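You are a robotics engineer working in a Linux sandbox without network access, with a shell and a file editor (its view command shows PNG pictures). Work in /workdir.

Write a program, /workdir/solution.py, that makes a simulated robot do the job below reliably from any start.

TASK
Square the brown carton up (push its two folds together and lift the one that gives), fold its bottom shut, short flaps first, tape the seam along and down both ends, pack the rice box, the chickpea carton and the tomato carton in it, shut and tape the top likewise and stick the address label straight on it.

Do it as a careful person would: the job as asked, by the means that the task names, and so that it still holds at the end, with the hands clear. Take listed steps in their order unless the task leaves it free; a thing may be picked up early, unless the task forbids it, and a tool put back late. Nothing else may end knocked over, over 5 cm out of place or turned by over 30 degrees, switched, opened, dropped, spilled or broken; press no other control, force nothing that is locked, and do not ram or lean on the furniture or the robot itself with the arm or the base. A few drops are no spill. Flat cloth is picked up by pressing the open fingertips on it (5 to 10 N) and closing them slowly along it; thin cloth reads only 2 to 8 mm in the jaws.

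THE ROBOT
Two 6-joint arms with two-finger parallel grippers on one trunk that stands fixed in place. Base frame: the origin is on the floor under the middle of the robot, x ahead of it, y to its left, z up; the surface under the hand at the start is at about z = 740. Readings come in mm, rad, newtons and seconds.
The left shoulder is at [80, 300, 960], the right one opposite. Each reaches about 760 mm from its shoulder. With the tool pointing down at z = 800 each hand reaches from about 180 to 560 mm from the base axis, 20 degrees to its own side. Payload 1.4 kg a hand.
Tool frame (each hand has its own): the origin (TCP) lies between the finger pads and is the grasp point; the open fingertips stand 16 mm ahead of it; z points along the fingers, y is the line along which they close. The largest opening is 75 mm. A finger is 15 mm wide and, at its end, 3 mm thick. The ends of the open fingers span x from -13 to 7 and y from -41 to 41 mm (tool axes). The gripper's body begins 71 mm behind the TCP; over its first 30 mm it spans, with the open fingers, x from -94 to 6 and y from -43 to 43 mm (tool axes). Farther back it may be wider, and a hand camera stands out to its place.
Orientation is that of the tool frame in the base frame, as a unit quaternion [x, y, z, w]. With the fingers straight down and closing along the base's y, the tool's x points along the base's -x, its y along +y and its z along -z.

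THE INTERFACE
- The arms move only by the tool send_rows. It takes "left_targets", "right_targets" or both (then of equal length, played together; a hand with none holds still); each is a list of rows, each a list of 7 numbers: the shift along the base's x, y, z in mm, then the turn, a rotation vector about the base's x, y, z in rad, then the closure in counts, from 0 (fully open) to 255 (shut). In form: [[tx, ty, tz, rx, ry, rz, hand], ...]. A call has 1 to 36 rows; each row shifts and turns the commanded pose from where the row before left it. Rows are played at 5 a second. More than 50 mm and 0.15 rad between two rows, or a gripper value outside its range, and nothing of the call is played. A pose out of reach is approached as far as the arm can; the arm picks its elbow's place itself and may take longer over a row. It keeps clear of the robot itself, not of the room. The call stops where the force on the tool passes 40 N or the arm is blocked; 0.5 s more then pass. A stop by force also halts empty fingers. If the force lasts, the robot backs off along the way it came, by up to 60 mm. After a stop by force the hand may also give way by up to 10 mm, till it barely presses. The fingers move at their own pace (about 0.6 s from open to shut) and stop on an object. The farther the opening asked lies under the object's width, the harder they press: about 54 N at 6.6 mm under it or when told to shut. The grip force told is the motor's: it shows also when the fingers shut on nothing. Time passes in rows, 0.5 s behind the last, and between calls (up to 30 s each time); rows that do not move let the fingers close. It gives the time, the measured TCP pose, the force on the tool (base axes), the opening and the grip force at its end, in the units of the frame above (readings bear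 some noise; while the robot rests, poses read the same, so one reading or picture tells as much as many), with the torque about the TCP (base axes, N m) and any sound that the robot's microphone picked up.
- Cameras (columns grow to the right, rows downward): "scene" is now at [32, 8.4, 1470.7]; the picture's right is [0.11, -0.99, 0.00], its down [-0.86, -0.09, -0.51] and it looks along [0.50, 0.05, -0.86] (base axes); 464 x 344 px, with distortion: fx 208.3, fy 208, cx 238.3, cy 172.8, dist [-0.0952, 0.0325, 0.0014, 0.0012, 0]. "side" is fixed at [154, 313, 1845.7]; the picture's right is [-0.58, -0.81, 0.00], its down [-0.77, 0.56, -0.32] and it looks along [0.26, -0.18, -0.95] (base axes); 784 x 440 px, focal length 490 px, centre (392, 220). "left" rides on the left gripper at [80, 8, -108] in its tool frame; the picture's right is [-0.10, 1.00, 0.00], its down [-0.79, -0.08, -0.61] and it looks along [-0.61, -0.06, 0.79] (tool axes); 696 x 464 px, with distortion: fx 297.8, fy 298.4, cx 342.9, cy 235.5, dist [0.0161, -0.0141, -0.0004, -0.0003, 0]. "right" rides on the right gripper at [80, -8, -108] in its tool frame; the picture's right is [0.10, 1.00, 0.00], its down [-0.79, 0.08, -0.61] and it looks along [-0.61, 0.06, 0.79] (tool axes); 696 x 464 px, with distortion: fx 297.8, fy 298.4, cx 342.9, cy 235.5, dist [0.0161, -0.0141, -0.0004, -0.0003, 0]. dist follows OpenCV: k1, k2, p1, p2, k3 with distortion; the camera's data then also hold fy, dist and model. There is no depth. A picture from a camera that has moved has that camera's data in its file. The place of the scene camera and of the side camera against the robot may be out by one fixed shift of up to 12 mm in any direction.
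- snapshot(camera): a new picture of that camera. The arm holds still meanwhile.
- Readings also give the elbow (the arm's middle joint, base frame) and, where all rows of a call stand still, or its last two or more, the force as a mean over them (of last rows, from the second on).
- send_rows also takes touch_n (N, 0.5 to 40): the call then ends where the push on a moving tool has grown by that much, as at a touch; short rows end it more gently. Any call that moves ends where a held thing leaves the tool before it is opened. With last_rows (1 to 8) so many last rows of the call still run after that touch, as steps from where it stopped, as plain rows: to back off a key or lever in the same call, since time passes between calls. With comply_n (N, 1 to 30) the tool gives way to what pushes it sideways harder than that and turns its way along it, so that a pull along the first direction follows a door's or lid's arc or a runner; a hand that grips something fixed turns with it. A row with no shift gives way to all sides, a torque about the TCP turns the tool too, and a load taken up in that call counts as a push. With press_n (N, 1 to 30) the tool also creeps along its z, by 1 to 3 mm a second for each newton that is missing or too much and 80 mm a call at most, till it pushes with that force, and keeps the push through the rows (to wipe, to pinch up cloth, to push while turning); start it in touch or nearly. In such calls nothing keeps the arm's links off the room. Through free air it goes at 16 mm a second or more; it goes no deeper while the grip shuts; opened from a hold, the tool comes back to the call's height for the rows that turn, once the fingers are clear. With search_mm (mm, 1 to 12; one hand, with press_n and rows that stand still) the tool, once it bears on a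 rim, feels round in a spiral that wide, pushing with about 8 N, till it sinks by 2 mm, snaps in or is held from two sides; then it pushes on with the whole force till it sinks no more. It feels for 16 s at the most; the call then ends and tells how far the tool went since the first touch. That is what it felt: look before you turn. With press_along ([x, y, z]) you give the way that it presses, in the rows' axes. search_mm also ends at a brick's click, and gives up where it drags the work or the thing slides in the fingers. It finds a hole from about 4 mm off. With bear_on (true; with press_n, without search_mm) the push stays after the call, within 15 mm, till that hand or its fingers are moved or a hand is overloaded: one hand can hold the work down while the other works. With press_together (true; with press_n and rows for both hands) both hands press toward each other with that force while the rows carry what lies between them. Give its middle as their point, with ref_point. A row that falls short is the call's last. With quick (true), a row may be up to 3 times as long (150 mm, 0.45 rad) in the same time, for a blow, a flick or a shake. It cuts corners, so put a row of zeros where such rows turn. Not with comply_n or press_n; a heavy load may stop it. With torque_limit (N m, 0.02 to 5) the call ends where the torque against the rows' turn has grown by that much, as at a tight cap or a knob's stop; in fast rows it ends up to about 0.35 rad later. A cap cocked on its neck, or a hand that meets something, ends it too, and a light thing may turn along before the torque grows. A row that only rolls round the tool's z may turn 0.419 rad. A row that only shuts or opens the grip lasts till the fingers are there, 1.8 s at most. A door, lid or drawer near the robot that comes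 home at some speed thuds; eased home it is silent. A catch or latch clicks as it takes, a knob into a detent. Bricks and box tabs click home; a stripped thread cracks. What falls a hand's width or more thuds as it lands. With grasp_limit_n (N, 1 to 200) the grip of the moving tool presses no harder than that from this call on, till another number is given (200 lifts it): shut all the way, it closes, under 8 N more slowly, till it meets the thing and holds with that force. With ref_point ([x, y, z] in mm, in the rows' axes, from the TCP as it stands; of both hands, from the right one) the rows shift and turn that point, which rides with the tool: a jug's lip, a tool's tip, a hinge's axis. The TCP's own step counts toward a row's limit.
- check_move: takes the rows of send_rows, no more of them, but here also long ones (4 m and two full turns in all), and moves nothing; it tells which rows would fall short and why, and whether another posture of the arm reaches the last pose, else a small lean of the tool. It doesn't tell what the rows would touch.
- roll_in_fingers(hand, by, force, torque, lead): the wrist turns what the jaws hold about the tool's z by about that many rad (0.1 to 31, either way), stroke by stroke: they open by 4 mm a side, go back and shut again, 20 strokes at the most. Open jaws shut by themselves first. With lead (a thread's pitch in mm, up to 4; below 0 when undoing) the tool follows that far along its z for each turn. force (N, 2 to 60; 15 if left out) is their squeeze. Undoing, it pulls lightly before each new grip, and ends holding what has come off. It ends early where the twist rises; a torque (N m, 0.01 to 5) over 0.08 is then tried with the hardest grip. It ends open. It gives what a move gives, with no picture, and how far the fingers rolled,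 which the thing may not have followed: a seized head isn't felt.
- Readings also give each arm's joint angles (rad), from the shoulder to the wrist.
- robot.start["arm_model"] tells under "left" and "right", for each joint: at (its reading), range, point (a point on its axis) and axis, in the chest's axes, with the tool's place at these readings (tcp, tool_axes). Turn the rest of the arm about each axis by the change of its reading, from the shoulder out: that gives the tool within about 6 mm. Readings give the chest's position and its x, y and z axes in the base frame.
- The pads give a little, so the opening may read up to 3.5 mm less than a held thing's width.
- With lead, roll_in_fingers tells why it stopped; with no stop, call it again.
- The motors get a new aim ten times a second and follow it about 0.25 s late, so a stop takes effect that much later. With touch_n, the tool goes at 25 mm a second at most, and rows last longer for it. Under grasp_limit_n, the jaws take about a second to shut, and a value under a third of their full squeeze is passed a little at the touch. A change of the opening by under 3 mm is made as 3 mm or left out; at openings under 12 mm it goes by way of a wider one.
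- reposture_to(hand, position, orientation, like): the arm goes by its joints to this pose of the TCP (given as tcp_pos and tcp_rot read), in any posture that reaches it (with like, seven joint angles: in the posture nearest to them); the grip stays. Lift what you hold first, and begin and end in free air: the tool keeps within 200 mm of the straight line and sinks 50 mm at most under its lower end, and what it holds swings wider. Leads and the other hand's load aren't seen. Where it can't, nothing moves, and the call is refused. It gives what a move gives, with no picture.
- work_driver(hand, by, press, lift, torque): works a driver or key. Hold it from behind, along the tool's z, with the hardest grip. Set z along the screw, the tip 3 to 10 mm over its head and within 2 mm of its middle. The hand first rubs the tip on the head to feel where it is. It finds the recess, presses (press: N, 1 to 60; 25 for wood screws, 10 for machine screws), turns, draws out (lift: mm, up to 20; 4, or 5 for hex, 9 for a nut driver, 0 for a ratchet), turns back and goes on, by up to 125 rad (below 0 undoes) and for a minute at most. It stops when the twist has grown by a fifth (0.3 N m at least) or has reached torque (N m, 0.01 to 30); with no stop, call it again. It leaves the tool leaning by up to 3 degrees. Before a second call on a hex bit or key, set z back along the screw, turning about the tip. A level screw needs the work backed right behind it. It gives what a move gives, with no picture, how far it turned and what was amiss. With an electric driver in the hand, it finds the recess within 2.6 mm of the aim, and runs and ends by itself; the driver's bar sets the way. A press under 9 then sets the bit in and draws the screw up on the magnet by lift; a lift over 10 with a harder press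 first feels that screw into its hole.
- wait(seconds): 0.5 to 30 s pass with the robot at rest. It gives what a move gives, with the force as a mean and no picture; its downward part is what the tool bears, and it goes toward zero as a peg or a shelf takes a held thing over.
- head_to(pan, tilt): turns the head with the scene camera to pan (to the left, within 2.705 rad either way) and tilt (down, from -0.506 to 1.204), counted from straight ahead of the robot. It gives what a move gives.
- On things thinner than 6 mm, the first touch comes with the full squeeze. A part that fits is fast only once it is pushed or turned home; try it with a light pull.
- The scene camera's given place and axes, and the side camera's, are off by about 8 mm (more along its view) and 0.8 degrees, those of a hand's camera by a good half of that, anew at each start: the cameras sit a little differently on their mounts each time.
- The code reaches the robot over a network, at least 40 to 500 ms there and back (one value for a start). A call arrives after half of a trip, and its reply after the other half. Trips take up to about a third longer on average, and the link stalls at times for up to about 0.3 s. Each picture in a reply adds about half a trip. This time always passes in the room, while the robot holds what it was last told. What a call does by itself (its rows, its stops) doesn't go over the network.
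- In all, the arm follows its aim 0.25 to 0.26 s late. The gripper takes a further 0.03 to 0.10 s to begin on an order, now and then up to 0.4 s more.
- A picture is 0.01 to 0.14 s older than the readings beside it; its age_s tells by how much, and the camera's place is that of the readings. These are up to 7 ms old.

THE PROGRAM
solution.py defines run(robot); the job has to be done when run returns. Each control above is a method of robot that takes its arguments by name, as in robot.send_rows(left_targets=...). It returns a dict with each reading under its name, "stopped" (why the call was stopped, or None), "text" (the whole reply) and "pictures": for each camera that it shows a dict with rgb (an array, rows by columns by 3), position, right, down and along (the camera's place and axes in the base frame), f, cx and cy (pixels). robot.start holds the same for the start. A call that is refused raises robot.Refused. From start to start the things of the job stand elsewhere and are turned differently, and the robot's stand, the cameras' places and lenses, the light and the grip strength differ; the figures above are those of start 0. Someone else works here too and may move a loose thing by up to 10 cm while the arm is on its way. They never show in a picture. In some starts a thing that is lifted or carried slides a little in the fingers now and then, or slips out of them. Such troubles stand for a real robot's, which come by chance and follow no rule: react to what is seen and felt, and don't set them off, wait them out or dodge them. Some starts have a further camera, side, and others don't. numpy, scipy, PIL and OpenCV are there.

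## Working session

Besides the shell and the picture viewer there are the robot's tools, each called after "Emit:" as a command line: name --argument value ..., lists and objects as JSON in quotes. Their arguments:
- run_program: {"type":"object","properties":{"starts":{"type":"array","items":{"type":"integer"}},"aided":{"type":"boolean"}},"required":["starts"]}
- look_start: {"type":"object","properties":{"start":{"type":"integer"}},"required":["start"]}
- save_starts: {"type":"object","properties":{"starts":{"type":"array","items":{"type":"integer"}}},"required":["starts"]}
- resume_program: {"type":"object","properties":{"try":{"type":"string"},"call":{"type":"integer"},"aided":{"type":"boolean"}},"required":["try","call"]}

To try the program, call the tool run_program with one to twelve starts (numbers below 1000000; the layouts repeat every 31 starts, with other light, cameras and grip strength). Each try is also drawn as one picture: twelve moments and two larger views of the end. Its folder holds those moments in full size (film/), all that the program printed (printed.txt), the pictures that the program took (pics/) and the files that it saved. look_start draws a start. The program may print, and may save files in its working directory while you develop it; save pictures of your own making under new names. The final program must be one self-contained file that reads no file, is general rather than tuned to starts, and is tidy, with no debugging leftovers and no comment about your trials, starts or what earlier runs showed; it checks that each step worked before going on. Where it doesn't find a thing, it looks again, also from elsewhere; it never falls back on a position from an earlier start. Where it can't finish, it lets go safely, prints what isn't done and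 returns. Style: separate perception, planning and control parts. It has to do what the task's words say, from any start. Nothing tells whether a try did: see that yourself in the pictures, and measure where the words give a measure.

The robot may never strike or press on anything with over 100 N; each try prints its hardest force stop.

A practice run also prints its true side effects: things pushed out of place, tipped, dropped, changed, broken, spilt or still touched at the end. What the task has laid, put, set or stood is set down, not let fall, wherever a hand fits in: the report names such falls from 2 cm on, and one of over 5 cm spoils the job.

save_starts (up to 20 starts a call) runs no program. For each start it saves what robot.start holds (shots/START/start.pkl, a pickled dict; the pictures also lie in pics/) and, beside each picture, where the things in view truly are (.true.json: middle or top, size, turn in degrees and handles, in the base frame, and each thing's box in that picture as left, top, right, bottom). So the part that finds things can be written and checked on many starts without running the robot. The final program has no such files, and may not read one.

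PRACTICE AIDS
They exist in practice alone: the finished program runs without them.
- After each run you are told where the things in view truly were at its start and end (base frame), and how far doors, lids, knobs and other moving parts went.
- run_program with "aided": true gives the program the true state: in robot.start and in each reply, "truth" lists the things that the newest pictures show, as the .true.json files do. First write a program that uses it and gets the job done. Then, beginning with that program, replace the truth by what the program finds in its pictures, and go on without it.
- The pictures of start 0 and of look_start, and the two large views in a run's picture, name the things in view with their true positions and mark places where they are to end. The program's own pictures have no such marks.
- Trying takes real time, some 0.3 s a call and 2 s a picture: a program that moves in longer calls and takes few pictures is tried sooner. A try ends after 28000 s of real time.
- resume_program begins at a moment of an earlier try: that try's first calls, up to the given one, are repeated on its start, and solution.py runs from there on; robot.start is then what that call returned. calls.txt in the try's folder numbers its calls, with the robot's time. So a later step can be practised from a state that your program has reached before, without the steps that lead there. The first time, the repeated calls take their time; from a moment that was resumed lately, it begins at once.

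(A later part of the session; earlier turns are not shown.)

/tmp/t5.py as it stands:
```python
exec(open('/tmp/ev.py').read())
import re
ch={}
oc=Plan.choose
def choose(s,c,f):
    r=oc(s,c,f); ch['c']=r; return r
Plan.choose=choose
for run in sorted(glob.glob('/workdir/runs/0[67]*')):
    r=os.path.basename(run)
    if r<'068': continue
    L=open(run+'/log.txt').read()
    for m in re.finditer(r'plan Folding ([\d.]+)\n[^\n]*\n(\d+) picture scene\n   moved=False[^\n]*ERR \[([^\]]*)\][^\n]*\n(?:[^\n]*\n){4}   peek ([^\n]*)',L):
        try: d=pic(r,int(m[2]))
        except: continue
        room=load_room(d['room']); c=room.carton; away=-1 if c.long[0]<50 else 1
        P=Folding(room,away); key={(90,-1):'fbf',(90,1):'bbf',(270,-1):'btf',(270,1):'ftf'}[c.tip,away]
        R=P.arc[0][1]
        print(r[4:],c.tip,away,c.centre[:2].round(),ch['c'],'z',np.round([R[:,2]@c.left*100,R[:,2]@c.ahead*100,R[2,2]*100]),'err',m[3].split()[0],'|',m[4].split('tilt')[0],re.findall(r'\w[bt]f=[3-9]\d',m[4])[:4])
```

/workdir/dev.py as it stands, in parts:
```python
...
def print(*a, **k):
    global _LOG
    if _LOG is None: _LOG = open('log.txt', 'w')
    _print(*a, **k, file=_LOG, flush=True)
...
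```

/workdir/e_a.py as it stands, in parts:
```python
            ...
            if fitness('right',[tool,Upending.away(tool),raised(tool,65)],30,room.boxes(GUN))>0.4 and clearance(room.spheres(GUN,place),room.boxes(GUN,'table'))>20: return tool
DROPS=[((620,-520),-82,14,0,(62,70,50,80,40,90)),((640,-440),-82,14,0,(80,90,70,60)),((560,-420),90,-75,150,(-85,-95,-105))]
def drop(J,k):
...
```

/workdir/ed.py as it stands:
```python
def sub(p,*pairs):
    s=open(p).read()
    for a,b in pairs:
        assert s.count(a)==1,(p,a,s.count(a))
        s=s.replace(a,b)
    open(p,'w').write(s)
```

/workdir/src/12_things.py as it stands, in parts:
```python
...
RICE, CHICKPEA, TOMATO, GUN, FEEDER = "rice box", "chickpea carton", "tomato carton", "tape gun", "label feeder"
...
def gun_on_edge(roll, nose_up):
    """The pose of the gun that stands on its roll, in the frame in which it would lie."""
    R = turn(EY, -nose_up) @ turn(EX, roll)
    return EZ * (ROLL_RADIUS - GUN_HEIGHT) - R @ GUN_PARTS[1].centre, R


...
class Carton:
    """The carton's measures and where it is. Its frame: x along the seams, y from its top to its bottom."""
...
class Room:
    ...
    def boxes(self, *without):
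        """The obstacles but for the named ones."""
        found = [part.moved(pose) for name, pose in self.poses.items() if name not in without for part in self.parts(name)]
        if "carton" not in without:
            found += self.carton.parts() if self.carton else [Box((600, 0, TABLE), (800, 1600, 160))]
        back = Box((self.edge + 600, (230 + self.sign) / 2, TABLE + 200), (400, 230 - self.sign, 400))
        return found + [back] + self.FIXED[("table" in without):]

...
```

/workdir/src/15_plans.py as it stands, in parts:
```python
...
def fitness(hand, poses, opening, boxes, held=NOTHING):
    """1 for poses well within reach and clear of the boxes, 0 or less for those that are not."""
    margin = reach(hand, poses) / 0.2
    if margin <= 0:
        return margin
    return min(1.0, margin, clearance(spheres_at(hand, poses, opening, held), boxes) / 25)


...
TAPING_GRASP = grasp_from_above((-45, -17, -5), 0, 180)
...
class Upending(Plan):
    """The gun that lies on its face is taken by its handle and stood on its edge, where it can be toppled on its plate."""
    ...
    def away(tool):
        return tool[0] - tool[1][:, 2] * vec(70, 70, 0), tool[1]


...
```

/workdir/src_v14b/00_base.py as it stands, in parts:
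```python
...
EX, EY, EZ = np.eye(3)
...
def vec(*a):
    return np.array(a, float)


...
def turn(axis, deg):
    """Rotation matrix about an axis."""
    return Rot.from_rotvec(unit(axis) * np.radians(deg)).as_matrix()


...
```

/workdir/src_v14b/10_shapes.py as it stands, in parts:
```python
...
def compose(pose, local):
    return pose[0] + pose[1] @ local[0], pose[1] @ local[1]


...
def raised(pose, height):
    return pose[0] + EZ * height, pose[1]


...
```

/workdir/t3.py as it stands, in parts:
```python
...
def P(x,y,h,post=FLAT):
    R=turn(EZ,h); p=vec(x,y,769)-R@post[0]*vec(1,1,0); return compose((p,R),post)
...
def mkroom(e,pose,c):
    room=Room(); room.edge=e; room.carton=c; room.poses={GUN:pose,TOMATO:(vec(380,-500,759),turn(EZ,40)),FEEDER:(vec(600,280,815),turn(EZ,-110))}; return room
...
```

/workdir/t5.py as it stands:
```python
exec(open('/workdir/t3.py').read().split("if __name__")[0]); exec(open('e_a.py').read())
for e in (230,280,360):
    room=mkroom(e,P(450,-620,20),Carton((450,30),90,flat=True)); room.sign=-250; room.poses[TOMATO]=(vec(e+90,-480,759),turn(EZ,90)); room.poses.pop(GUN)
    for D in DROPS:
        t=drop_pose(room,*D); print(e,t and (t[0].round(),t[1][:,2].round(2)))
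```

```bash
cd /workdir && cat > t6.py <<'E'
exec(open('/workdir/t3.py').read().split("if __name__")[0]); exec(open('e_a.py').read())
room=mkroom(280,P(450,-620,20),Carton((450,30),90,flat=True)); room.sign=-250; room.poses[TOMATO]=(vec(280+90,-480,759),turn(EZ,90)); room.poses.pop(GUN)
for roll in (-82,-75,-65,-50):
  for nose in (14,0):
    best=[]
    for x in (450,520,600):
      for y in (-300,-400,-520):
        for h in range(-180,180,20):
            place=compose((vec(x,y,769),turn(EZ,h)),gun_on_edge(roll,nose))
            tool=compose(place,TAPING_GRASP)
            f=fitness('right',[tool,Upending.away(tool),raised(tool,65)],30,room.boxes(GUN))
            if f>0.15: best.append((round(f,2),x,y,h))
    print(roll,nose,sorted(best)[::-1][:6], tool[1][:,2].round(2))
E
time python3 t6.py; sed -n '/^def grasp_from_above/,/^class Fetching/p' src/15_plans.py
```

```text
-82 14 [(np.float64(0.23), 600, -300, 140), (np.float64(0.23), 600, -300, 120), (np.float64(0.23), 600, -400, 120), (np.float64(0.23), 600, -520, 100), (np.float64(0.23), 600, -520, 80), (np.float64(0.23), 520, -300, 140)] [ 0.3  0.9 -0.1]
-82 0 [(1.0, 600, -300, 140), (1.0, 600, -300, 120), (1.0, 600, -400, 120), (1.0, 600, -400, 100), (1.0, 600, -520, 100), (1.0, 600, -520, 80)] [ 0.3  0.9 -0.1]
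-75 14 [(np.float64(0.51), 600, -300, 120), (np.float64(0.51), 600, -300, 100), (np.float64(0.51), 600, -400, 120), (np.float64(0.51), 600, -400, 100), (np.float64(0.51), 600, -520, 100), (np.float64(0.51), 600, -520, 80)] [ 0.3  0.9 -0.2]
-75 0 [(1.0, 600, -300, 120), (1.0, 600, -300, 100), (1.0, 600, -400, 120), (1.0, 600, -400, 100), (1.0, 600, -400, 80), (1.0, 600, -520, 100)] [ 0.3  0.9 -0.3]
-65 14 [(np.float64(0.9), 600, -300, 120), (np.float64(0.9), 600, -300, 100), (np.float64(0.9), 600, -300, 80), (np.float64(0.9), 600, -400, 100), (np.float64(0.9), 600, -400, 80), (np.float64(0.9), 600, -520, 80)] [ 0.2  0.9 -0.4]
-65 0 [(1.0, 600, -300, 120), (1.0, 600, -300, 100), (1.0, 600, -300, 80), (1.0, 600, -300, 60), (1.0, 600, -400, 120), (1.0, 600, -400, 100)] [ 0.3  0.8 -0.4]
-50 14 [(1.0, 600, -300, 100), (1.0, 600, -300, 80), (1.0, 600, -400, 100), (1.0, 600, -400, 80), (1.0, 600, -520, 80), (1.0, 600, -520, 60)] [ 0.1  0.8 -0.6]
-50 0 [(1.0, 600, -300, 120), (1.0, 600, -300, 100), (1.0, 600, -300, 80), (1.0, 600, -400, 100), (1.0, 600, -400, 80), (1.0, 600, -400, 60)] [ 0.3  0.7 -0.6]
def grasp_from_above(point, lean, yaw=0):
    """A tool pose in a lying thing's frame that closes across the thing's y; with no yaw the camera is towards -x."""
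    return np.array(point, float), turn(EZ, yaw) @ turn(EY, -lean) @ frame(-EZ, EY)


TAPING_GRASP = grasp_from_above((-45, -17, -5), 0, 180)


def grasps_of(room, name):
    if name == GUN and posture_of(room.poses.get(GUN, FLAT)) is FACE_DOWN:
        return [compose(FACE_DOWN, grasp_from_above((-90, 17, -3), lean, yaw)) for yaw in (0, 180) for lean in (10, 20, 0)]
    if name == GUN:
        return [grasp_from_above((-80, -17, -3), lean) for lean in (10, 20, 30, 0)] + [TAPING_GRASP] + \
            [grasp_from_above((-85, -17, -3), lean, 180) for lean in (10, 20)]
    return [grasp_from_above((0, 0, room.sizes[name][2] / 2 - 12), lean, yaw) for lean in (5, 15, 25, 35) for yaw in (0, 180)]


def grasp_fitness(room, name, pose, grasp):
    tool = compose(pose, grasp)
    others = room.boxes(name, "table") if room.carton_in_way else room.boxes(name, "table", "carton")
    return fitness(HAND_FOR[name], [tool, raised(tool, 60), drawn_back(tool, 60)], 75, others)


def best_fitness(room, name, pose, grasps):
    return max(grasp_fitness(room, name, pose, grasp) for grasp in grasps)


class Taking(Plan):
    def __init__(self, room, name, grasp):
        self.grasp, self.fit = grasp, grasp_fitness(room, name, room.poses[name], grasp)


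class Moving(Plan):
    """A grasp that serves both where a thing is and where it is to go."""

    def __init__(self, room, name, place):
        self.place = place
        self.grasp = self.choose(grasps_of(room, name), lambda g: min(
            grasp_fitness(room, name, pose, g) for pose in (room.poses[name], place)))


def working_grasps(room, name):
    """The grasps by which a thing can do its part."""
    if name == GUN:
        return [TAPING_GRASP]
    upright = room.imagined(Carton((450, 0), 90, tip=270, shut=1, short=Carton.SPREAD))
    options = list(Packing.options(upright, name))
    enough = min(0.65, max(option[0] for option in options) - 0.1)
    return [option[1] for option in options if option[0] > enough]


def behind_resting_arm(box):
    x, y, _ = box.corners().T
    return np.any(x < np.abs(y) / 2 - 60)


class Parking(Plan):
    """The move to the nearest place that is clear of some spheres and where a working grasp is easy, or for now any."""

    def __init__(self, room, name, working, keep_clear, for_now=False):
        taking = best_fitness(room, name, room.poses[name], grasps_of(room, name))
        wishes = [(0.7, working, 25), (0.3, working, 25)]
        wishes += [(0.3, grasps_of(room, name), 25), (0.15, grasps_of(room, name), 14)] * for_now
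        self.fit = 0.0
        for least, wanted, gap in wishes if taking > 0.05 else ():
            for place in self.places(room, name, least, wanted, keep_clear, gap):
                move = Moving(room, name, place)
                if move.fit > min(least, taking) / 2:
                    self.place, self.grasp, self.fit = place, move.grasp, move.fit
                    return

    @staticmethod
    def places(room, name, least, wanted, keep_clear, gap):
        now, hand, others = room.poses[name], HAND_FOR[name], room.boxes(name, "table")
        places = [(vec(x, SIDE[hand] * y, now[0][2]), turn(EZ, yaw) @ posture_of(now)[1])
                  for x in range(280, 660, 20) for y in range(240, 740, 20) for yaw in range(-180, 180, 15)]
        for place in sorted(places, key=lambda p: np.linalg.norm(p[0] - now[0]) + 30 * np.linalg.norm(p[1] - now[1])):
            parts = [part.moved(place) for part in room.parts(name)]
            if parts[len(parts) // 2].corners()[:, 0].min() < room.edge + 10 or any(map(behind_resting_arm, parts)):
                continue
            grasps = [g for g in wanted if reach(hand, [compose(place, g)]) > 0.2 * least]
            if grasps and clearance(keep_clear, parts) >= gap and clearance(room.spheres(name, place), others) >= gap + 10 \
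                    and best_fitness(room, name, place, grasps) > least:
                yield place


class Fetching(Plan):
real	0m1.431s
user	0m1.111s
sys	0m0.099s
```

```bash
cd /workdir && python3 - <<'E'
from ed import sub
sub('e_a.py',("DROPS=[((620,-520),-82,14,0,(62,70,50,80,40,90)),((640,-440),-82,14,0,(80,90,70,60)),","DROPS=[((590,-500),-80,7,0,(80,90,100,110)),((600,-400),-80,7,0,(100,110,120,90)),"))
E
python3 t5.py; cat src/*.py dev.py e_a.py > solution.py; python3 -m py_compile solution.py
```

```text
230 (array([ 585., -584.,  808.]), array([ 1. , -0.1, -0.2]))
230 (array([ 623., -480.,  808.]), array([ 1. ,  0.2, -0.2]))
230 (array([ 561., -375., 1017.]), array([ 1. ,  0.1, -0. ]))
280 (array([ 585., -584.,  808.]), array([ 1. , -0.1, -0.2]))
280 (array([ 623., -480.,  808.]), array([ 1. ,  0.2, -0.2]))
280 (array([ 561., -375., 1017.]), array([ 1. ,  0.1, -0. ]))
360 (array([ 585., -584.,  808.]), array([ 1. , -0.1, -0.2]))
360 (array([ 637., -475.,  808.]), array([ 0.9,  0.4, -0.2]))
360 (array([ 561., -375., 1017.]), array([ 1. ,  0.1, -0. ]))
```

Emit:
run_program --starts '[410,430,422,413]' --aided true

```text
start 410: the program ran to its end; ended at 508 s after 180 calls; force stops 0; side effects: none; picture: runs/107_start410/film.png
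truly, at the start (base frame, mm): brown carton middle [425.0, 41.0, 742.0], turned -62.0 degrees; rice box middle [390.0, 379.0, 760.0], turned 98.0 degrees; brown carton inside top [386.0, 20.0, 828.0], turned -62.0 degrees; chickpea carton middle [382.0, 233.0, 761.0], turned 11.0 degrees; tomato carton middle [361.0, -480.0, 759.0], turned -93.0 degrees; address label middle [583.0, 266.0, 815.0], turned -81.0 degrees; brown carton left bottom flap middle [329.0, 30.0, 749.0], turned to 0.0 degrees (shut 90.0, open 0.0); brown carton front bottom flap middle [342.0, -2.0, 742.0], turned to 0.0 degrees (shut 90.0, open 0.0); brown carton back bottom flap middle [421.0, -153.0, 752.0], turned to 0.0 degrees (shut 90.0, open 0.0); brown carton left wall middle [409.0, 72.0, 749.0], turned to 2.0 degrees (shut 90.0, open 0.0); brown carton back wall middle [504.0, -109.0, 752.0], turned to 178.0 degrees (shut 90.0, open 0.0); brown carton left top flap middle [488.0, 114.0, 749.0], turned to 0.0 degrees (shut 90.0, open 0.0); brown carton front top flap middle [508.0, 85.0, 742.0], turned to 0.0 degrees (shut 90.0, open 0.0); brown carton back top flap middle [587.0, -66.0, 752.0], turned to 0.0 degrees (shut 90.0, open 0.0); label feeder middle [609.0, 270.0, 777.0], turned -81.0 degrees; red tape gun middle [543.0, -302.0, 769.0], turned -1.0 degrees
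truly, at the end (base frame, mm): brown carton middle [418.0, 80.0, 742.0], turned -68.0 degrees; rice box middle [390.0, 379.0, 760.0], turned 98.0 degrees; brown carton inside top [377.0, 63.0, 828.0], turned -68.0 degrees; chickpea carton middle [381.0, 234.0, 761.0], turned 12.0 degrees; tomato carton middle [357.0, -480.0, 759.0], turned -96.0 degrees; address label middle [583.0, 266.0, 815.0], turned -81.0 degrees; red tape gun middle [472.0, -446.0, 769.0], turned 118.0 degrees
truly, parts that move: brown carton left bottom flap turns from 90 (shut) to 0 (open) degrees: 0 at the start, 0 to 0 on the way, 0 at the end; brown carton front bottom flap turns from 90 (shut) to 0 (open) degrees: 0 at the start, 0 to 0 on the way, 0 at the end; brown carton back bottom flap turns from 90 (shut) to 0 (open) degrees: 0 at the start, 0 to 0 on the way, 0 at the end; brown carton left wall turns from 90 (shut) to 0 (open) degrees: 2 at the start, 2 to 2 on the way, 2 at the end; brown carton back wall turns from 90 (shut) to 0 (open) degrees: 178 at the start, 178 to 178 on the way, 178 at the end; brown carton left top flap turns from 90 (shut) to 0 (open) degrees: 0 at the start, 0 to 0 on the way, 0 at the end; brown carton front top flap turns from 90 (shut) to 0 (open) degrees: 0 at the start, 0 to 0 on the way, 0 at the end; brown carton back top flap turns from 90 (shut) to 0 (open) degrees: 0 at the start, 0 to 0 on the way, 0 at the end

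start 430: the program ran to its end; ended at 130 s after 70 calls; force stops 0; side effects: none; picture: runs/107_start430/film.png
truly, at the start (base frame, mm): brown carton middle [445.0, 70.0, 742.0], turned -96.0 degrees; rice box middle [494.0, 433.0, 760.0], turned -75.0 degrees; brown carton inside top [400.0, 74.0, 828.0], turned -96.0 degrees; chickpea carton middle [436.0, 277.0, 761.0], turned -101.0 degrees; tomato carton middle [357.0, -454.0, 759.0], turned -117.0 degrees; address label middle [571.0, 268.0, 815.0], turned -101.0 degrees; brown carton back bottom flap middle [335.0, -90.0, 752.0], turned to 0.0 degrees (shut 90.0, open 0.0); brown carton back wall middle [428.0, -99.0, 752.0], turned to 178.0 degrees (shut 90.0, open 0.0); brown carton front bottom flap middle [351.0, 79.0, 742.0], turned to 0.0 degrees (shut 90.0, open 0.0); brown carton left bottom flap middle [358.0, 114.0, 749.0], turned to 0.0 degrees (shut 90.0, open 0.0); brown carton left wall middle [448.0, 105.0, 749.0], turned to 2.0 degrees (shut 90.0, open 0.0); brown carton back top flap middle [521.0, -108.0, 752.0], turned to 0.0 degrees (shut 90.0, open 0.0); brown carton front top flap middle [538.0, 61.0, 742.0], turned to 0.0 degrees (shut 90.0, open 0.0); brown carton left top flap middle [537.0, 96.0, 749.0], turned to 0.0 degrees (shut 90.0, open 0.0); red tape gun middle [500.0, -306.0, 769.0], turned -1.0 degrees
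truly, at the end (base frame, mm): brown carton middle [445.0, 70.0, 742.0], turned -96.0 degrees; rice box middle [494.0, 433.0, 760.0], turned -75.0 degrees; brown carton inside top [400.0, 74.0, 828.0], turned -96.0 degrees; chickpea carton middle [436.0, 277.0, 761.0], turned -101.0 degrees; tomato carton middle [357.0, -454.0, 759.0], turned -117.0 degrees; address label middle [571.0, 268.0, 815.0], turned -101.0 degrees
truly, parts that move: brown carton back bottom flap turns from 90 (shut) to 0 (open) degrees: 0 at the start, 0 to 0 on the way, 0 at the end; brown carton back wall turns from 90 (shut) to 0 (open) degrees: 178 at the start, 178 to 178 on the way, 178 at the end; brown carton front bottom flap turns from 90 (shut) to 0 (open) degrees: 0 at the start, 0 to 0 on the way, 0 at the end; brown carton left bottom flap turns from 90 (shut) to 0 (open) degrees: 0 at the start, 0 to 0 on the way, 0 at the end; brown carton left wall turns from 90 (shut) to 0 (open) degrees: 2 at the start, 2 to 2 on the way, 2 at the end; brown carton back top flap turns from 90 (shut) to 0 (open) degrees: 0 at the start, 0 to 0 on the way, 0 at the end; brown carton front top flap turns from 90 (shut) to 0 (open) degrees: 0 at the start, 0 to 0 on the way, 0 at the end; brown carton left top flap turns from 90 (shut) to 0 (open) degrees: 0 at the start, 0 to 0 on the way, 0 at the end

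start 422: the program ran to its end; ended at 403 s after 153 calls; force stops 0; side effects: none; picture: runs/107_start422/film.png
truly, at the start (base frame, mm): brown carton middle [465.0, 7.0, 742.0], turned -90.0 degrees; rice box middle [364.0, 353.0, 760.0], turned -29.0 degrees; brown carton inside top [420.0, 7.0, 828.0], turned -90.0 degrees; chickpea carton middle [410.0, 175.0, 761.0], turned 12.0 degrees; tomato carton middle [390.0, -547.0, 759.0], turned -129.0 degrees; address label middle [570.0, 258.0, 815.0], turned -90.0 degrees; brown carton left bottom flap middle [375.0, 43.0, 749.0], turned to 0.0 degrees (shut 90.0, open 0.0); brown carton left wall middle [465.0, 43.0, 749.0], turned to 2.0 degrees (shut 90.0, open 0.0); brown carton back bottom flap middle [371.0, -162.0, 752.0], turned to 0.0 degrees (shut 90.0, open 0.0); brown carton front bottom flap middle [371.0, 7.0, 742.0], turned to 0.0 degrees (shut 90.0, open 0.0); label feeder middle [596.0, 257.0, 777.0], turned -90.0 degrees; brown carton back wall middle [465.0, -162.0, 752.0], turned to 178.0 degrees (shut 90.0, open 0.0); brown carton left top flap middle [555.0, 43.0, 749.0], turned to 0.0 degrees (shut 90.0, open 0.0); brown carton front top flap middle [559.0, 7.0, 742.0], turned to 0.0 degrees (shut 90.0, open 0.0); brown carton back top flap middle [559.0, -162.0, 752.0], turned to 0.0 degrees (shut 90.0, open 0.0)
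truly, at the end (base frame, mm): brown carton middle [455.0, 31.0, 742.0], turned -84.0 degrees; rice box middle [364.0, 353.0, 760.0], turned -29.0 degrees; brown carton inside top [411.0, 26.0, 828.0], turned -84.0 degrees; chickpea carton middle [410.0, 177.0, 761.0], turned 10.0 degrees; tomato carton middle [390.0, -547.0, 759.0], turned -129.0 degrees; address label middle [570.0, 258.0, 815.0], turned -90.0 degrees
truly, parts that move: brown carton left bottom flap turns from 90 (shut) to 0 (open) degrees: 0 at the start, 0 to 0 on the way, 0 at the end; brown carton left wall turns from 90 (shut) to 0 (open) degrees: 2 at the start, 2 to 2 on the way, 2 at the end; brown carton back bottom flap turns from 90 (shut) to 0 (open) degrees: 0 at the start, 0 to 0 on the way, 0 at the end; brown carton front bottom flap turns from 90 (shut) to 0 (open) degrees: 0 at the start, 0 to 0 on the way, 0 at the end; brown carton back wall turns from 90 (shut) to 0 (open) degrees: 178 at the start, 178 to 178 on the way, 178 at the end; brown carton left top flap turns from 90 (shut) to 0 (open) degrees: 0 at the start, 0 to 0 on the way, 0 at the end; brown carton front top flap turns from 90 (shut) to 0 (open) degrees: 0 at the start, 0 to 0 on the way, 0 at the end; brown carton back top flap turns from 90 (shut) to 0 (open) degrees: 0 at the start, 0 to 0 on the way, 0 at the end

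start 413: the program ran to its end; ended at 136 s after 70 calls; force stops 0; side effects: none; picture: runs/107_start413/film.png
truly, at the start (base frame, mm): brown carton middle [368.0, 50.0, 742.0], turned -87.0 degrees; rice box middle [384.0, 401.0, 760.0], turned -133.0 degrees; brown carton inside top [324.0, 47.0, 828.0], turned -87.0 degrees; chickpea carton middle [351.0, 266.0, 761.0], turned 180.0 degrees; tomato carton middle [395.0, -460.0, 759.0], turned -93.0 degrees; address label middle [538.0, 325.0, 815.0], turned -73.0 degrees; brown carton back bottom flap middle [283.0, -125.0, 752.0], turned to 0.0 degrees (shut 90.0, open 0.0); brown carton back wall middle [376.0, -120.0, 752.0], turned to 178.0 degrees (shut 90.0, open 0.0); brown carton front bottom flap middle [275.0, 45.0, 742.0], turned to 0.0 degrees (shut 90.0, open 0.0); brown carton back top flap middle [470.0, -116.0, 752.0], turned to 0.0 degrees (shut 90.0, open 0.0); brown carton left bottom flap middle [277.0, 80.0, 749.0], turned to 0.0 degrees (shut 90.0, open 0.0); brown carton left wall middle [367.0, 85.0, 749.0], turned to 2.0 degrees (shut 90.0, open 0.0); brown carton front top flap middle [462.0, 54.0, 742.0], turned to 0.0 degrees (shut 90.0, open 0.0); brown carton left top flap middle [457.0, 89.0, 749.0], turned to 0.0 degrees (shut 90.0, open 0.0); red tape gun middle [421.0, -304.0, 769.0], turned -7.0 degrees; label feeder middle [563.0, 333.0, 777.0], turned -73.0 degrees
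truly, at the end (base frame, mm): brown carton middle [368.0, 50.0, 742.0], turned -87.0 degrees; rice box middle [384.0, 401.0, 760.0], turned -133.0 degrees; brown carton inside top [324.0, 47.0, 828.0], turned -87.0 degrees; chickpea carton middle [351.0, 266.0, 761.0], turned 180.0 degrees; tomato carton middle [395.0, -460.0, 759.0], turned -93.0 degrees; address label middle [538.0, 325.0, 815.0], turned -73.0 degrees; red tape gun middle [539.0, -587.0, 789.0], turned 154.0 degrees
truly, parts that move: brown carton back bottom flap turns from 90 (shut) to 0 (open) degrees: 0 at the start, 0 to 0 on the way, 0 at the end; brown carton back wall turns from 90 (shut) to 0 (open) degrees: 178 at the start, 178 to 178 on the way, 178 at the end; brown carton front bottom flap turns from 90 (shut) to 0 (open) degrees: 0 at the start, 0 to 0 on the way, 0 at the end; brown carton back top flap turns from 90 (shut) to 0 (open) degrees: 0 at the start, 0 to 0 on the way, 0 at the end; brown carton left bottom flap turns from 90 (shut) to 0 (open) degrees: 0 at the start, 0 to 0 on the way, 0 at the end; brown carton left wall turns from 90 (shut) to 0 (open) degrees: 2 at the start, 2 to 2 on the way, 2 at the end; brown carton front top flap turns from 90 (shut) to 0 (open) degrees: 0 at the start, 0 to 0 on the way, 0 at the end; brown carton left top flap turns from 90 (shut) to 0 (open) degrees: 0 at the start, 0 to 0 on the way, 0 at the end
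```

```bash
cd /workdir; for s in 410 430 422 413; do echo "#### $s"; grep -v '^\s*$' runs/107_start$s/printed.txt | cut -c1-200 | head -70; done
```

```text
#### 410
#### 430
#### 422
#### 413
```

```bash
cd /workdir && ls runs/107_start410; for s in 410 430 422 413; do echo "#### $s"; grep -v '^\s*$' runs/107_start$s/log.txt | grep -v -E '^\s*(call|\d+ )' | cut -c1-170 | grep -E '===|!!!|askew|put at|stands|rests|table felt|Error|plan (Upending|Toppling|Fetching)|found|Traceback' | head -60; done
```

```text
calls.txt
film
film.png
log.txt
p001_left.jpg
p001_left.pkl
p002_right.jpg
p002_right.pkl
p006_scene.jpg
p006_scene.pkl
p007_scene.jpg
p007_scene.pkl
p009_right.jpg
p009_right.pkl
p011_right.jpg
p011_right.pkl
p023_scene.jpg
p023_scene.pkl
p025_right.jpg
p025_right.pkl
p027_right.jpg
p027_right.pkl
p042_scene.jpg
p042_scene.pkl
p047_scene.jpg
p047_scene.pkl
p049_scene.jpg
p049_scene.pkl
p051_right.jpg
p051_right.pkl
p053_right.jpg
p053_right.pkl
p064_scene.jpg
p064_scene.pkl
p069_scene.jpg
p069_scene.pkl
p074_scene.jpg
p074_scene.pkl
p079_scene.jpg
p079_scene.pkl
p081_scene.jpg
p081_scene.pkl
p082_scene.jpg
p082_scene.pkl
p084_right.jpg
p084_right.pkl
p086_right.jpg
p086_right.pkl
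p098_scene.jpg
p098_scene.pkl
p100_right.jpg
p100_right.pkl
p102_right.jpg
p102_right.pkl
p114_scene.jpg
p114_scene.pkl
p116_scene.jpg
p116_scene.pkl
p117_scene.jpg
p117_scene.pkl
p125_scene.jpg
p125_scene.pkl
p127_right.jpg
p127_right.pkl
p129_right.jpg
p129_right.pkl
p141_scene.jpg
p141_scene.pkl
p143_right.jpg
p143_right.pkl
p145_right.jpg
p145_right.pkl
p159_scene.jpg
p159_scene.pkl
p164_scene.jpg
p164_scene.pkl
p169_scene.jpg
p169_scene.pkl
p171_scene.jpg
p171_scene.pkl
p172_scene.jpg
p172_scene.pkl
p180_scene.jpg
p180_scene.pkl
pics
printed.txt
reads.pkl
solution.py
state000.pkl
state006.pkl
#### 410
=== MARK 0 step 0 find the things t 0
=== MARK 6 step 1 end t 9
=== DROP 0
   table felt 0.8
   rests -2.5999912406567773
   table felt 6.9
   rests 11.78524090694043
   put at [ 584.9 -536.3  797.9] 80.0
   stands [ 538.6 -530.8  819.5] 60.59359044829666
=== TO FACE
=== RECOVER
   askew [ 436.4 -502.9  769. ] [ 0.  0. -1.]
    plan Upending 0.42
   table felt 16.6
   rests 10.834602723464627
   askew [ 566.8 -459.7  789.7] [ 0.3 -0.9  0. ]
    plan Toppling 0.44
   askew [ 546.6 -473.   789.7] [ 0.3 -0.9  0. ]
    plan Toppling 0.44
=== DROP 2
   table felt 11.6
   rests -1.7999933632453349
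   table felt 0.3
=== RECOVER
=== DROP 1
    plan Fetching 0.13
   table felt 5.5
   rests -0.3000009039484439
   table felt 4.8
   rests 10.385240906940453
   put at [ 607.6 -435.8  797.9] 100.0
   stands [ 577.5 -531.7  789.7] 93.53028799168197
=== TO FACE
=== RECOVER
   askew [ 524.9 -540.5  789.7] [ 0.3 -0.9  0. ]
    plan Toppling 0.53
=== USE
    plan Fetching 0.42
=== END
#### 430
=== MARK 0 step 0 find the things t 0
=== MARK 6 step 1 end t 7
=== DROP 0
   table felt -1.9
   rests -2.5999926192575913
   table felt 1.2
   rests 10.385240906940453
   put at [ 584.9 -536.3  797.9] 80.0
   stands [ 592.5 -538.6  789.7] 82.00253545790703
=== TO FACE
=== RECOVER
=== DROP 2
!!! Failure('the tape gun is not to be seen')
!!! Failure('the tape gun is not to be seen')
!!! Failure('the tape gun is not to be seen')
!!!  DROP',k); J.persist(lambda: drop(J,k))
    print('=== DROP',k); J.persist(lambda: drop(J,k))
#### 422
=== MARK 0 step 0 find the things t 0
=== MARK 6 step 1 end t 8
=== DROP 0
   table felt 8.2
   rests -3.4999904049100223
   table felt 1.4
   rests 3.4852409069404757
   put at [ 584.9 -536.3  797.9] 80.0
   stands [ 552.1 -539.3  789.7] 73.61967316698312
=== TO FACE
=== RECOVER
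   askew [ 514.9 -522.6  789.7] [ 0.3 -0.9  0. ]
    plan Toppling 0.5
=== DROP 2
    plan Fetching 0.51
   table felt -1.1
=== RECOVER
=== DROP 1
    plan Fetching 0.3
   table felt -0.8
   rests -6.09999634795804
   table felt 0.1
   rests 3.2852409069404302
   put at [ 607.6 -435.8  797.9] 100.0
   stands [ 598.6 -443.6  789.7] 101.73102720000085
=== TO FACE
=== RECOVER
=== USE
!!! Failure('the tape gun is not to be seen')
!!! Failure('the tape gun is not to be seen')
!!! Failure('the tape gun is not to be seen')
!!! ^^^^^
    print('=== USE'); J.persist(lambda: J.ready(GUN,[TAPING_GRASP])); print('=== END')
    print('=== USE'); J.persist(lambda: J.ready(GUN,[TAPING_GRASP])); print('=== END')
#### 413
=== MARK 0 step 0 find the things t 0
=== MARK 6 step 1 end t 8
=== DROP 0
   table felt 2.3
   rests 4.900006636594185
   table felt 0.2
   rests 4.1852409069404075
   put at [ 584.9 -536.3  797.9] 80.0
   stands [ 540.6 -576.9  789.7] 76.88671458878761
=== TO FACE
=== RECOVER
=== DROP 2
!!! Failure('the tape gun is not to be seen')
!!! Failure('the tape gun is not to be seen')
!!! Failure('the tape gun is not to be seen')
!!!  DROP',k); J.persist(lambda: drop(J,k))
    print('=== DROP',k); J.persist(lambda: drop(J,k))grep: warning: stray \ before d
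grep: warning: stray \ before d
grep: warning: stray \ before d
grep: warning: stray \ before d
```

```bash
cd /workdir && cat ev.py | head -50; for s in 430 422 413; do ls runs/107_start$s/*.jpg | tail -14 | xargs -n1 basename | tr '\n' ' '; echo; done; sed -n '/def find(self/,/def close_up/p' src/14_eyes.py
```

```text
import sys; sys.path.insert(0,'/workdir')
exec(open('/workdir/lib.py').read())
import pickle,builtins
class FH(Hands):
    def __init__(s,d,room):
        s.read=d['read']; s.room=room; s.held=d['held']; s.d=d
        class R: head_to=lambda *a,**k:None
        s.robot=R()
    def picture(s,cam): return s.d['pic']
def load_room(st):
    room=Room(); vars(room).update(st); room.poses=dict(room.poses); c=st['carton'] and dict(st['carton'])
    room.carton=c and Carton(c.pop('centre'),**c); return room
Eyes.count=lambda s:None
LAST={}
Eyes.told=lambda s,name,x,*a: LAST.update(x=np.array(x),a=[float(v) for v in a if np.isscalar(v)])
Eyes.told_carton=lambda s,*a: LAST.setdefault('fits',[]).append(a)
Eyes.told_roller=lambda s,*a:None
def eyes_at(run,n):
    d=pic(run,n); room=load_room(d['room']); E=Eyes(FH(d,room),room)
    sts=sorted(glob.glob(rundir(run)+'/state*.pkl')); st=pickle.load(open(sts[1],'rb'))
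    vars(E).update(st['eyes']); E.pan=0.0
    return E,d
def draw(view,solids,im=None,col=(0,255,0),z=1):
    if im is None: im=cv2.resize(np.clip(view.rgb[...,::-1],0,255).astype(np.uint8),None,fx=z,fy=z,interpolation=cv2.INTER_CUBIC)
    for s in solids: cv2.polylines(im,[cv2.convexHull(np.round((view.project(s)+0.5)*z-0.5).astype(np.int32))],True,col,1)
    return im
def evim(e,z=1): return cv2.resize(cv2.cvtColor((e*127+128).clip(0,255).astype(np.uint8),cv2.COLOR_GRAY2BGR),None,fx=z,fy=z,interpolation=cv2.INTER_NEAREST)
p041_scene.jpg p046_scene.jpg p048_scene.jpg p050_scene.jpg p052_scene.jpg p054_scene.jpg p056_scene.jpg p058_scene.jpg p060_scene.jpg p062_scene.jpg p064_scene.jpg p066_scene.jpg p068_scene.jpg p070_scene.jpg 
p124_scene.jpg p129_scene.jpg p131_scene.jpg p133_scene.jpg p135_scene.jpg p137_scene.jpg p139_scene.jpg p141_scene.jpg p143_scene.jpg p145_scene.jpg p147_scene.jpg p149_scene.jpg p151_scene.jpg p153_scene.jpg 
p041_scene.jpg p046_scene.jpg p048_scene.jpg p050_scene.jpg p052_scene.jpg p054_scene.jpg p056_scene.jpg p058_scene.jpg p060_scene.jpg p062_scene.jpg p064_scene.jpg p066_scene.jpg p068_scene.jpg p070_scene.jpg 
    def find(self, name, sight=None):
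        if not (self.on_table(name, sight) or name in ITEMS and self.on_table(name, sheen=12)):
            raise Failure("the %s is not to be seen" % name)

    def sighting(self, name, view, colours, posture):
        """Where a thing shows best on the table in a posture: the evidence for it, whether it is plain, and its pose."""
        room, size = self.room, self.room.sizes.get(name)
        height = TABLE + (GUN_HEIGHT if name == GUN else FEEDER_HEIGHT if name == FEEDER else size[2] / 2)
        others = [solid for other in room.poses if other != name and (name == GUN or other not in ITEMS) for solid in self.solids(other)]
        free = (view.mask(others + (room.carton.solids() if room.carton_in_way else [])) == 0) \
            & (np.abs(view.on_level(view.pixels(), height)[..., 0] - room.edge - 230) < 330)
        evidence = {colour: image * free for colour, image in evidence_for(name, colours, 2).items()}

        def look(x):
            return layers_of(name, compose(placed(x), posture), size, evidence)

        turns = range(-175, 180 if name == GUN else 0, 10)
        x = search(view, look, [(450, y, yaw, height) for y in (-450, 0, 450) for yaw in turns], 90)[2]
        score, mean, x = search(view, look, [x + vec(0, 0, yaw, 0) for yaw in range(-12, 13, 3)], 6)
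        x, _ = snap(view, look(x)[-1][0], lambda x: look(x)[-1][1], x, (10, 10, 4, 0.01), 3)
        coloured = slide(view, look(x)[1:], 0)[1]
        self.told(name, x, mean, coloured, score)  # DEV
        corners = np.vstack([solid for _, solids in look(x)[name in ITEMS:] for solid in solids])
        plain = mean >= {GUN: 0.27, FEEDER: 0.45}.get(name, 0.55) and coloured >= 0.05 and view.shows(corners)
        if name in ITEMS and name in room.poses:
            before = heading(room.poses[name][1][:, 1]) - 90
            x[2] = before + wrap(x[2] - before, 180)
        return score, plain, compose(placed(x), posture)

    def locate(self, name, view, colours):
        _, plain, pose = self.sighting(name, view, colours, posture_of(self.room.poses.get(name, FLAT)))
        if plain:
            self.room.poses[name] = pose
        return plain

    def askew(self, name):
        """Whether a thing that fell may stand, or lie on its face; an item that stands can look like one that lies."""
        sight = self.scene(0.3 * SIDE[HAND_FOR[name]])
        flat = self.sighting(name, *sight, FLAT)
        other = max((self.sighting(name, *sight, posture) for posture in self.room.postures(name)), key=lambda s: s[0])
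        askew = other[1] and other[0] > flat[0] * (0.9 if name in ITEMS else 1.0)
        if askew or flat[1]:
            self.room.poses[name] = (other if askew else flat)[2]
        return askew

    def close_up(self, hand, name, within, sheen):
```

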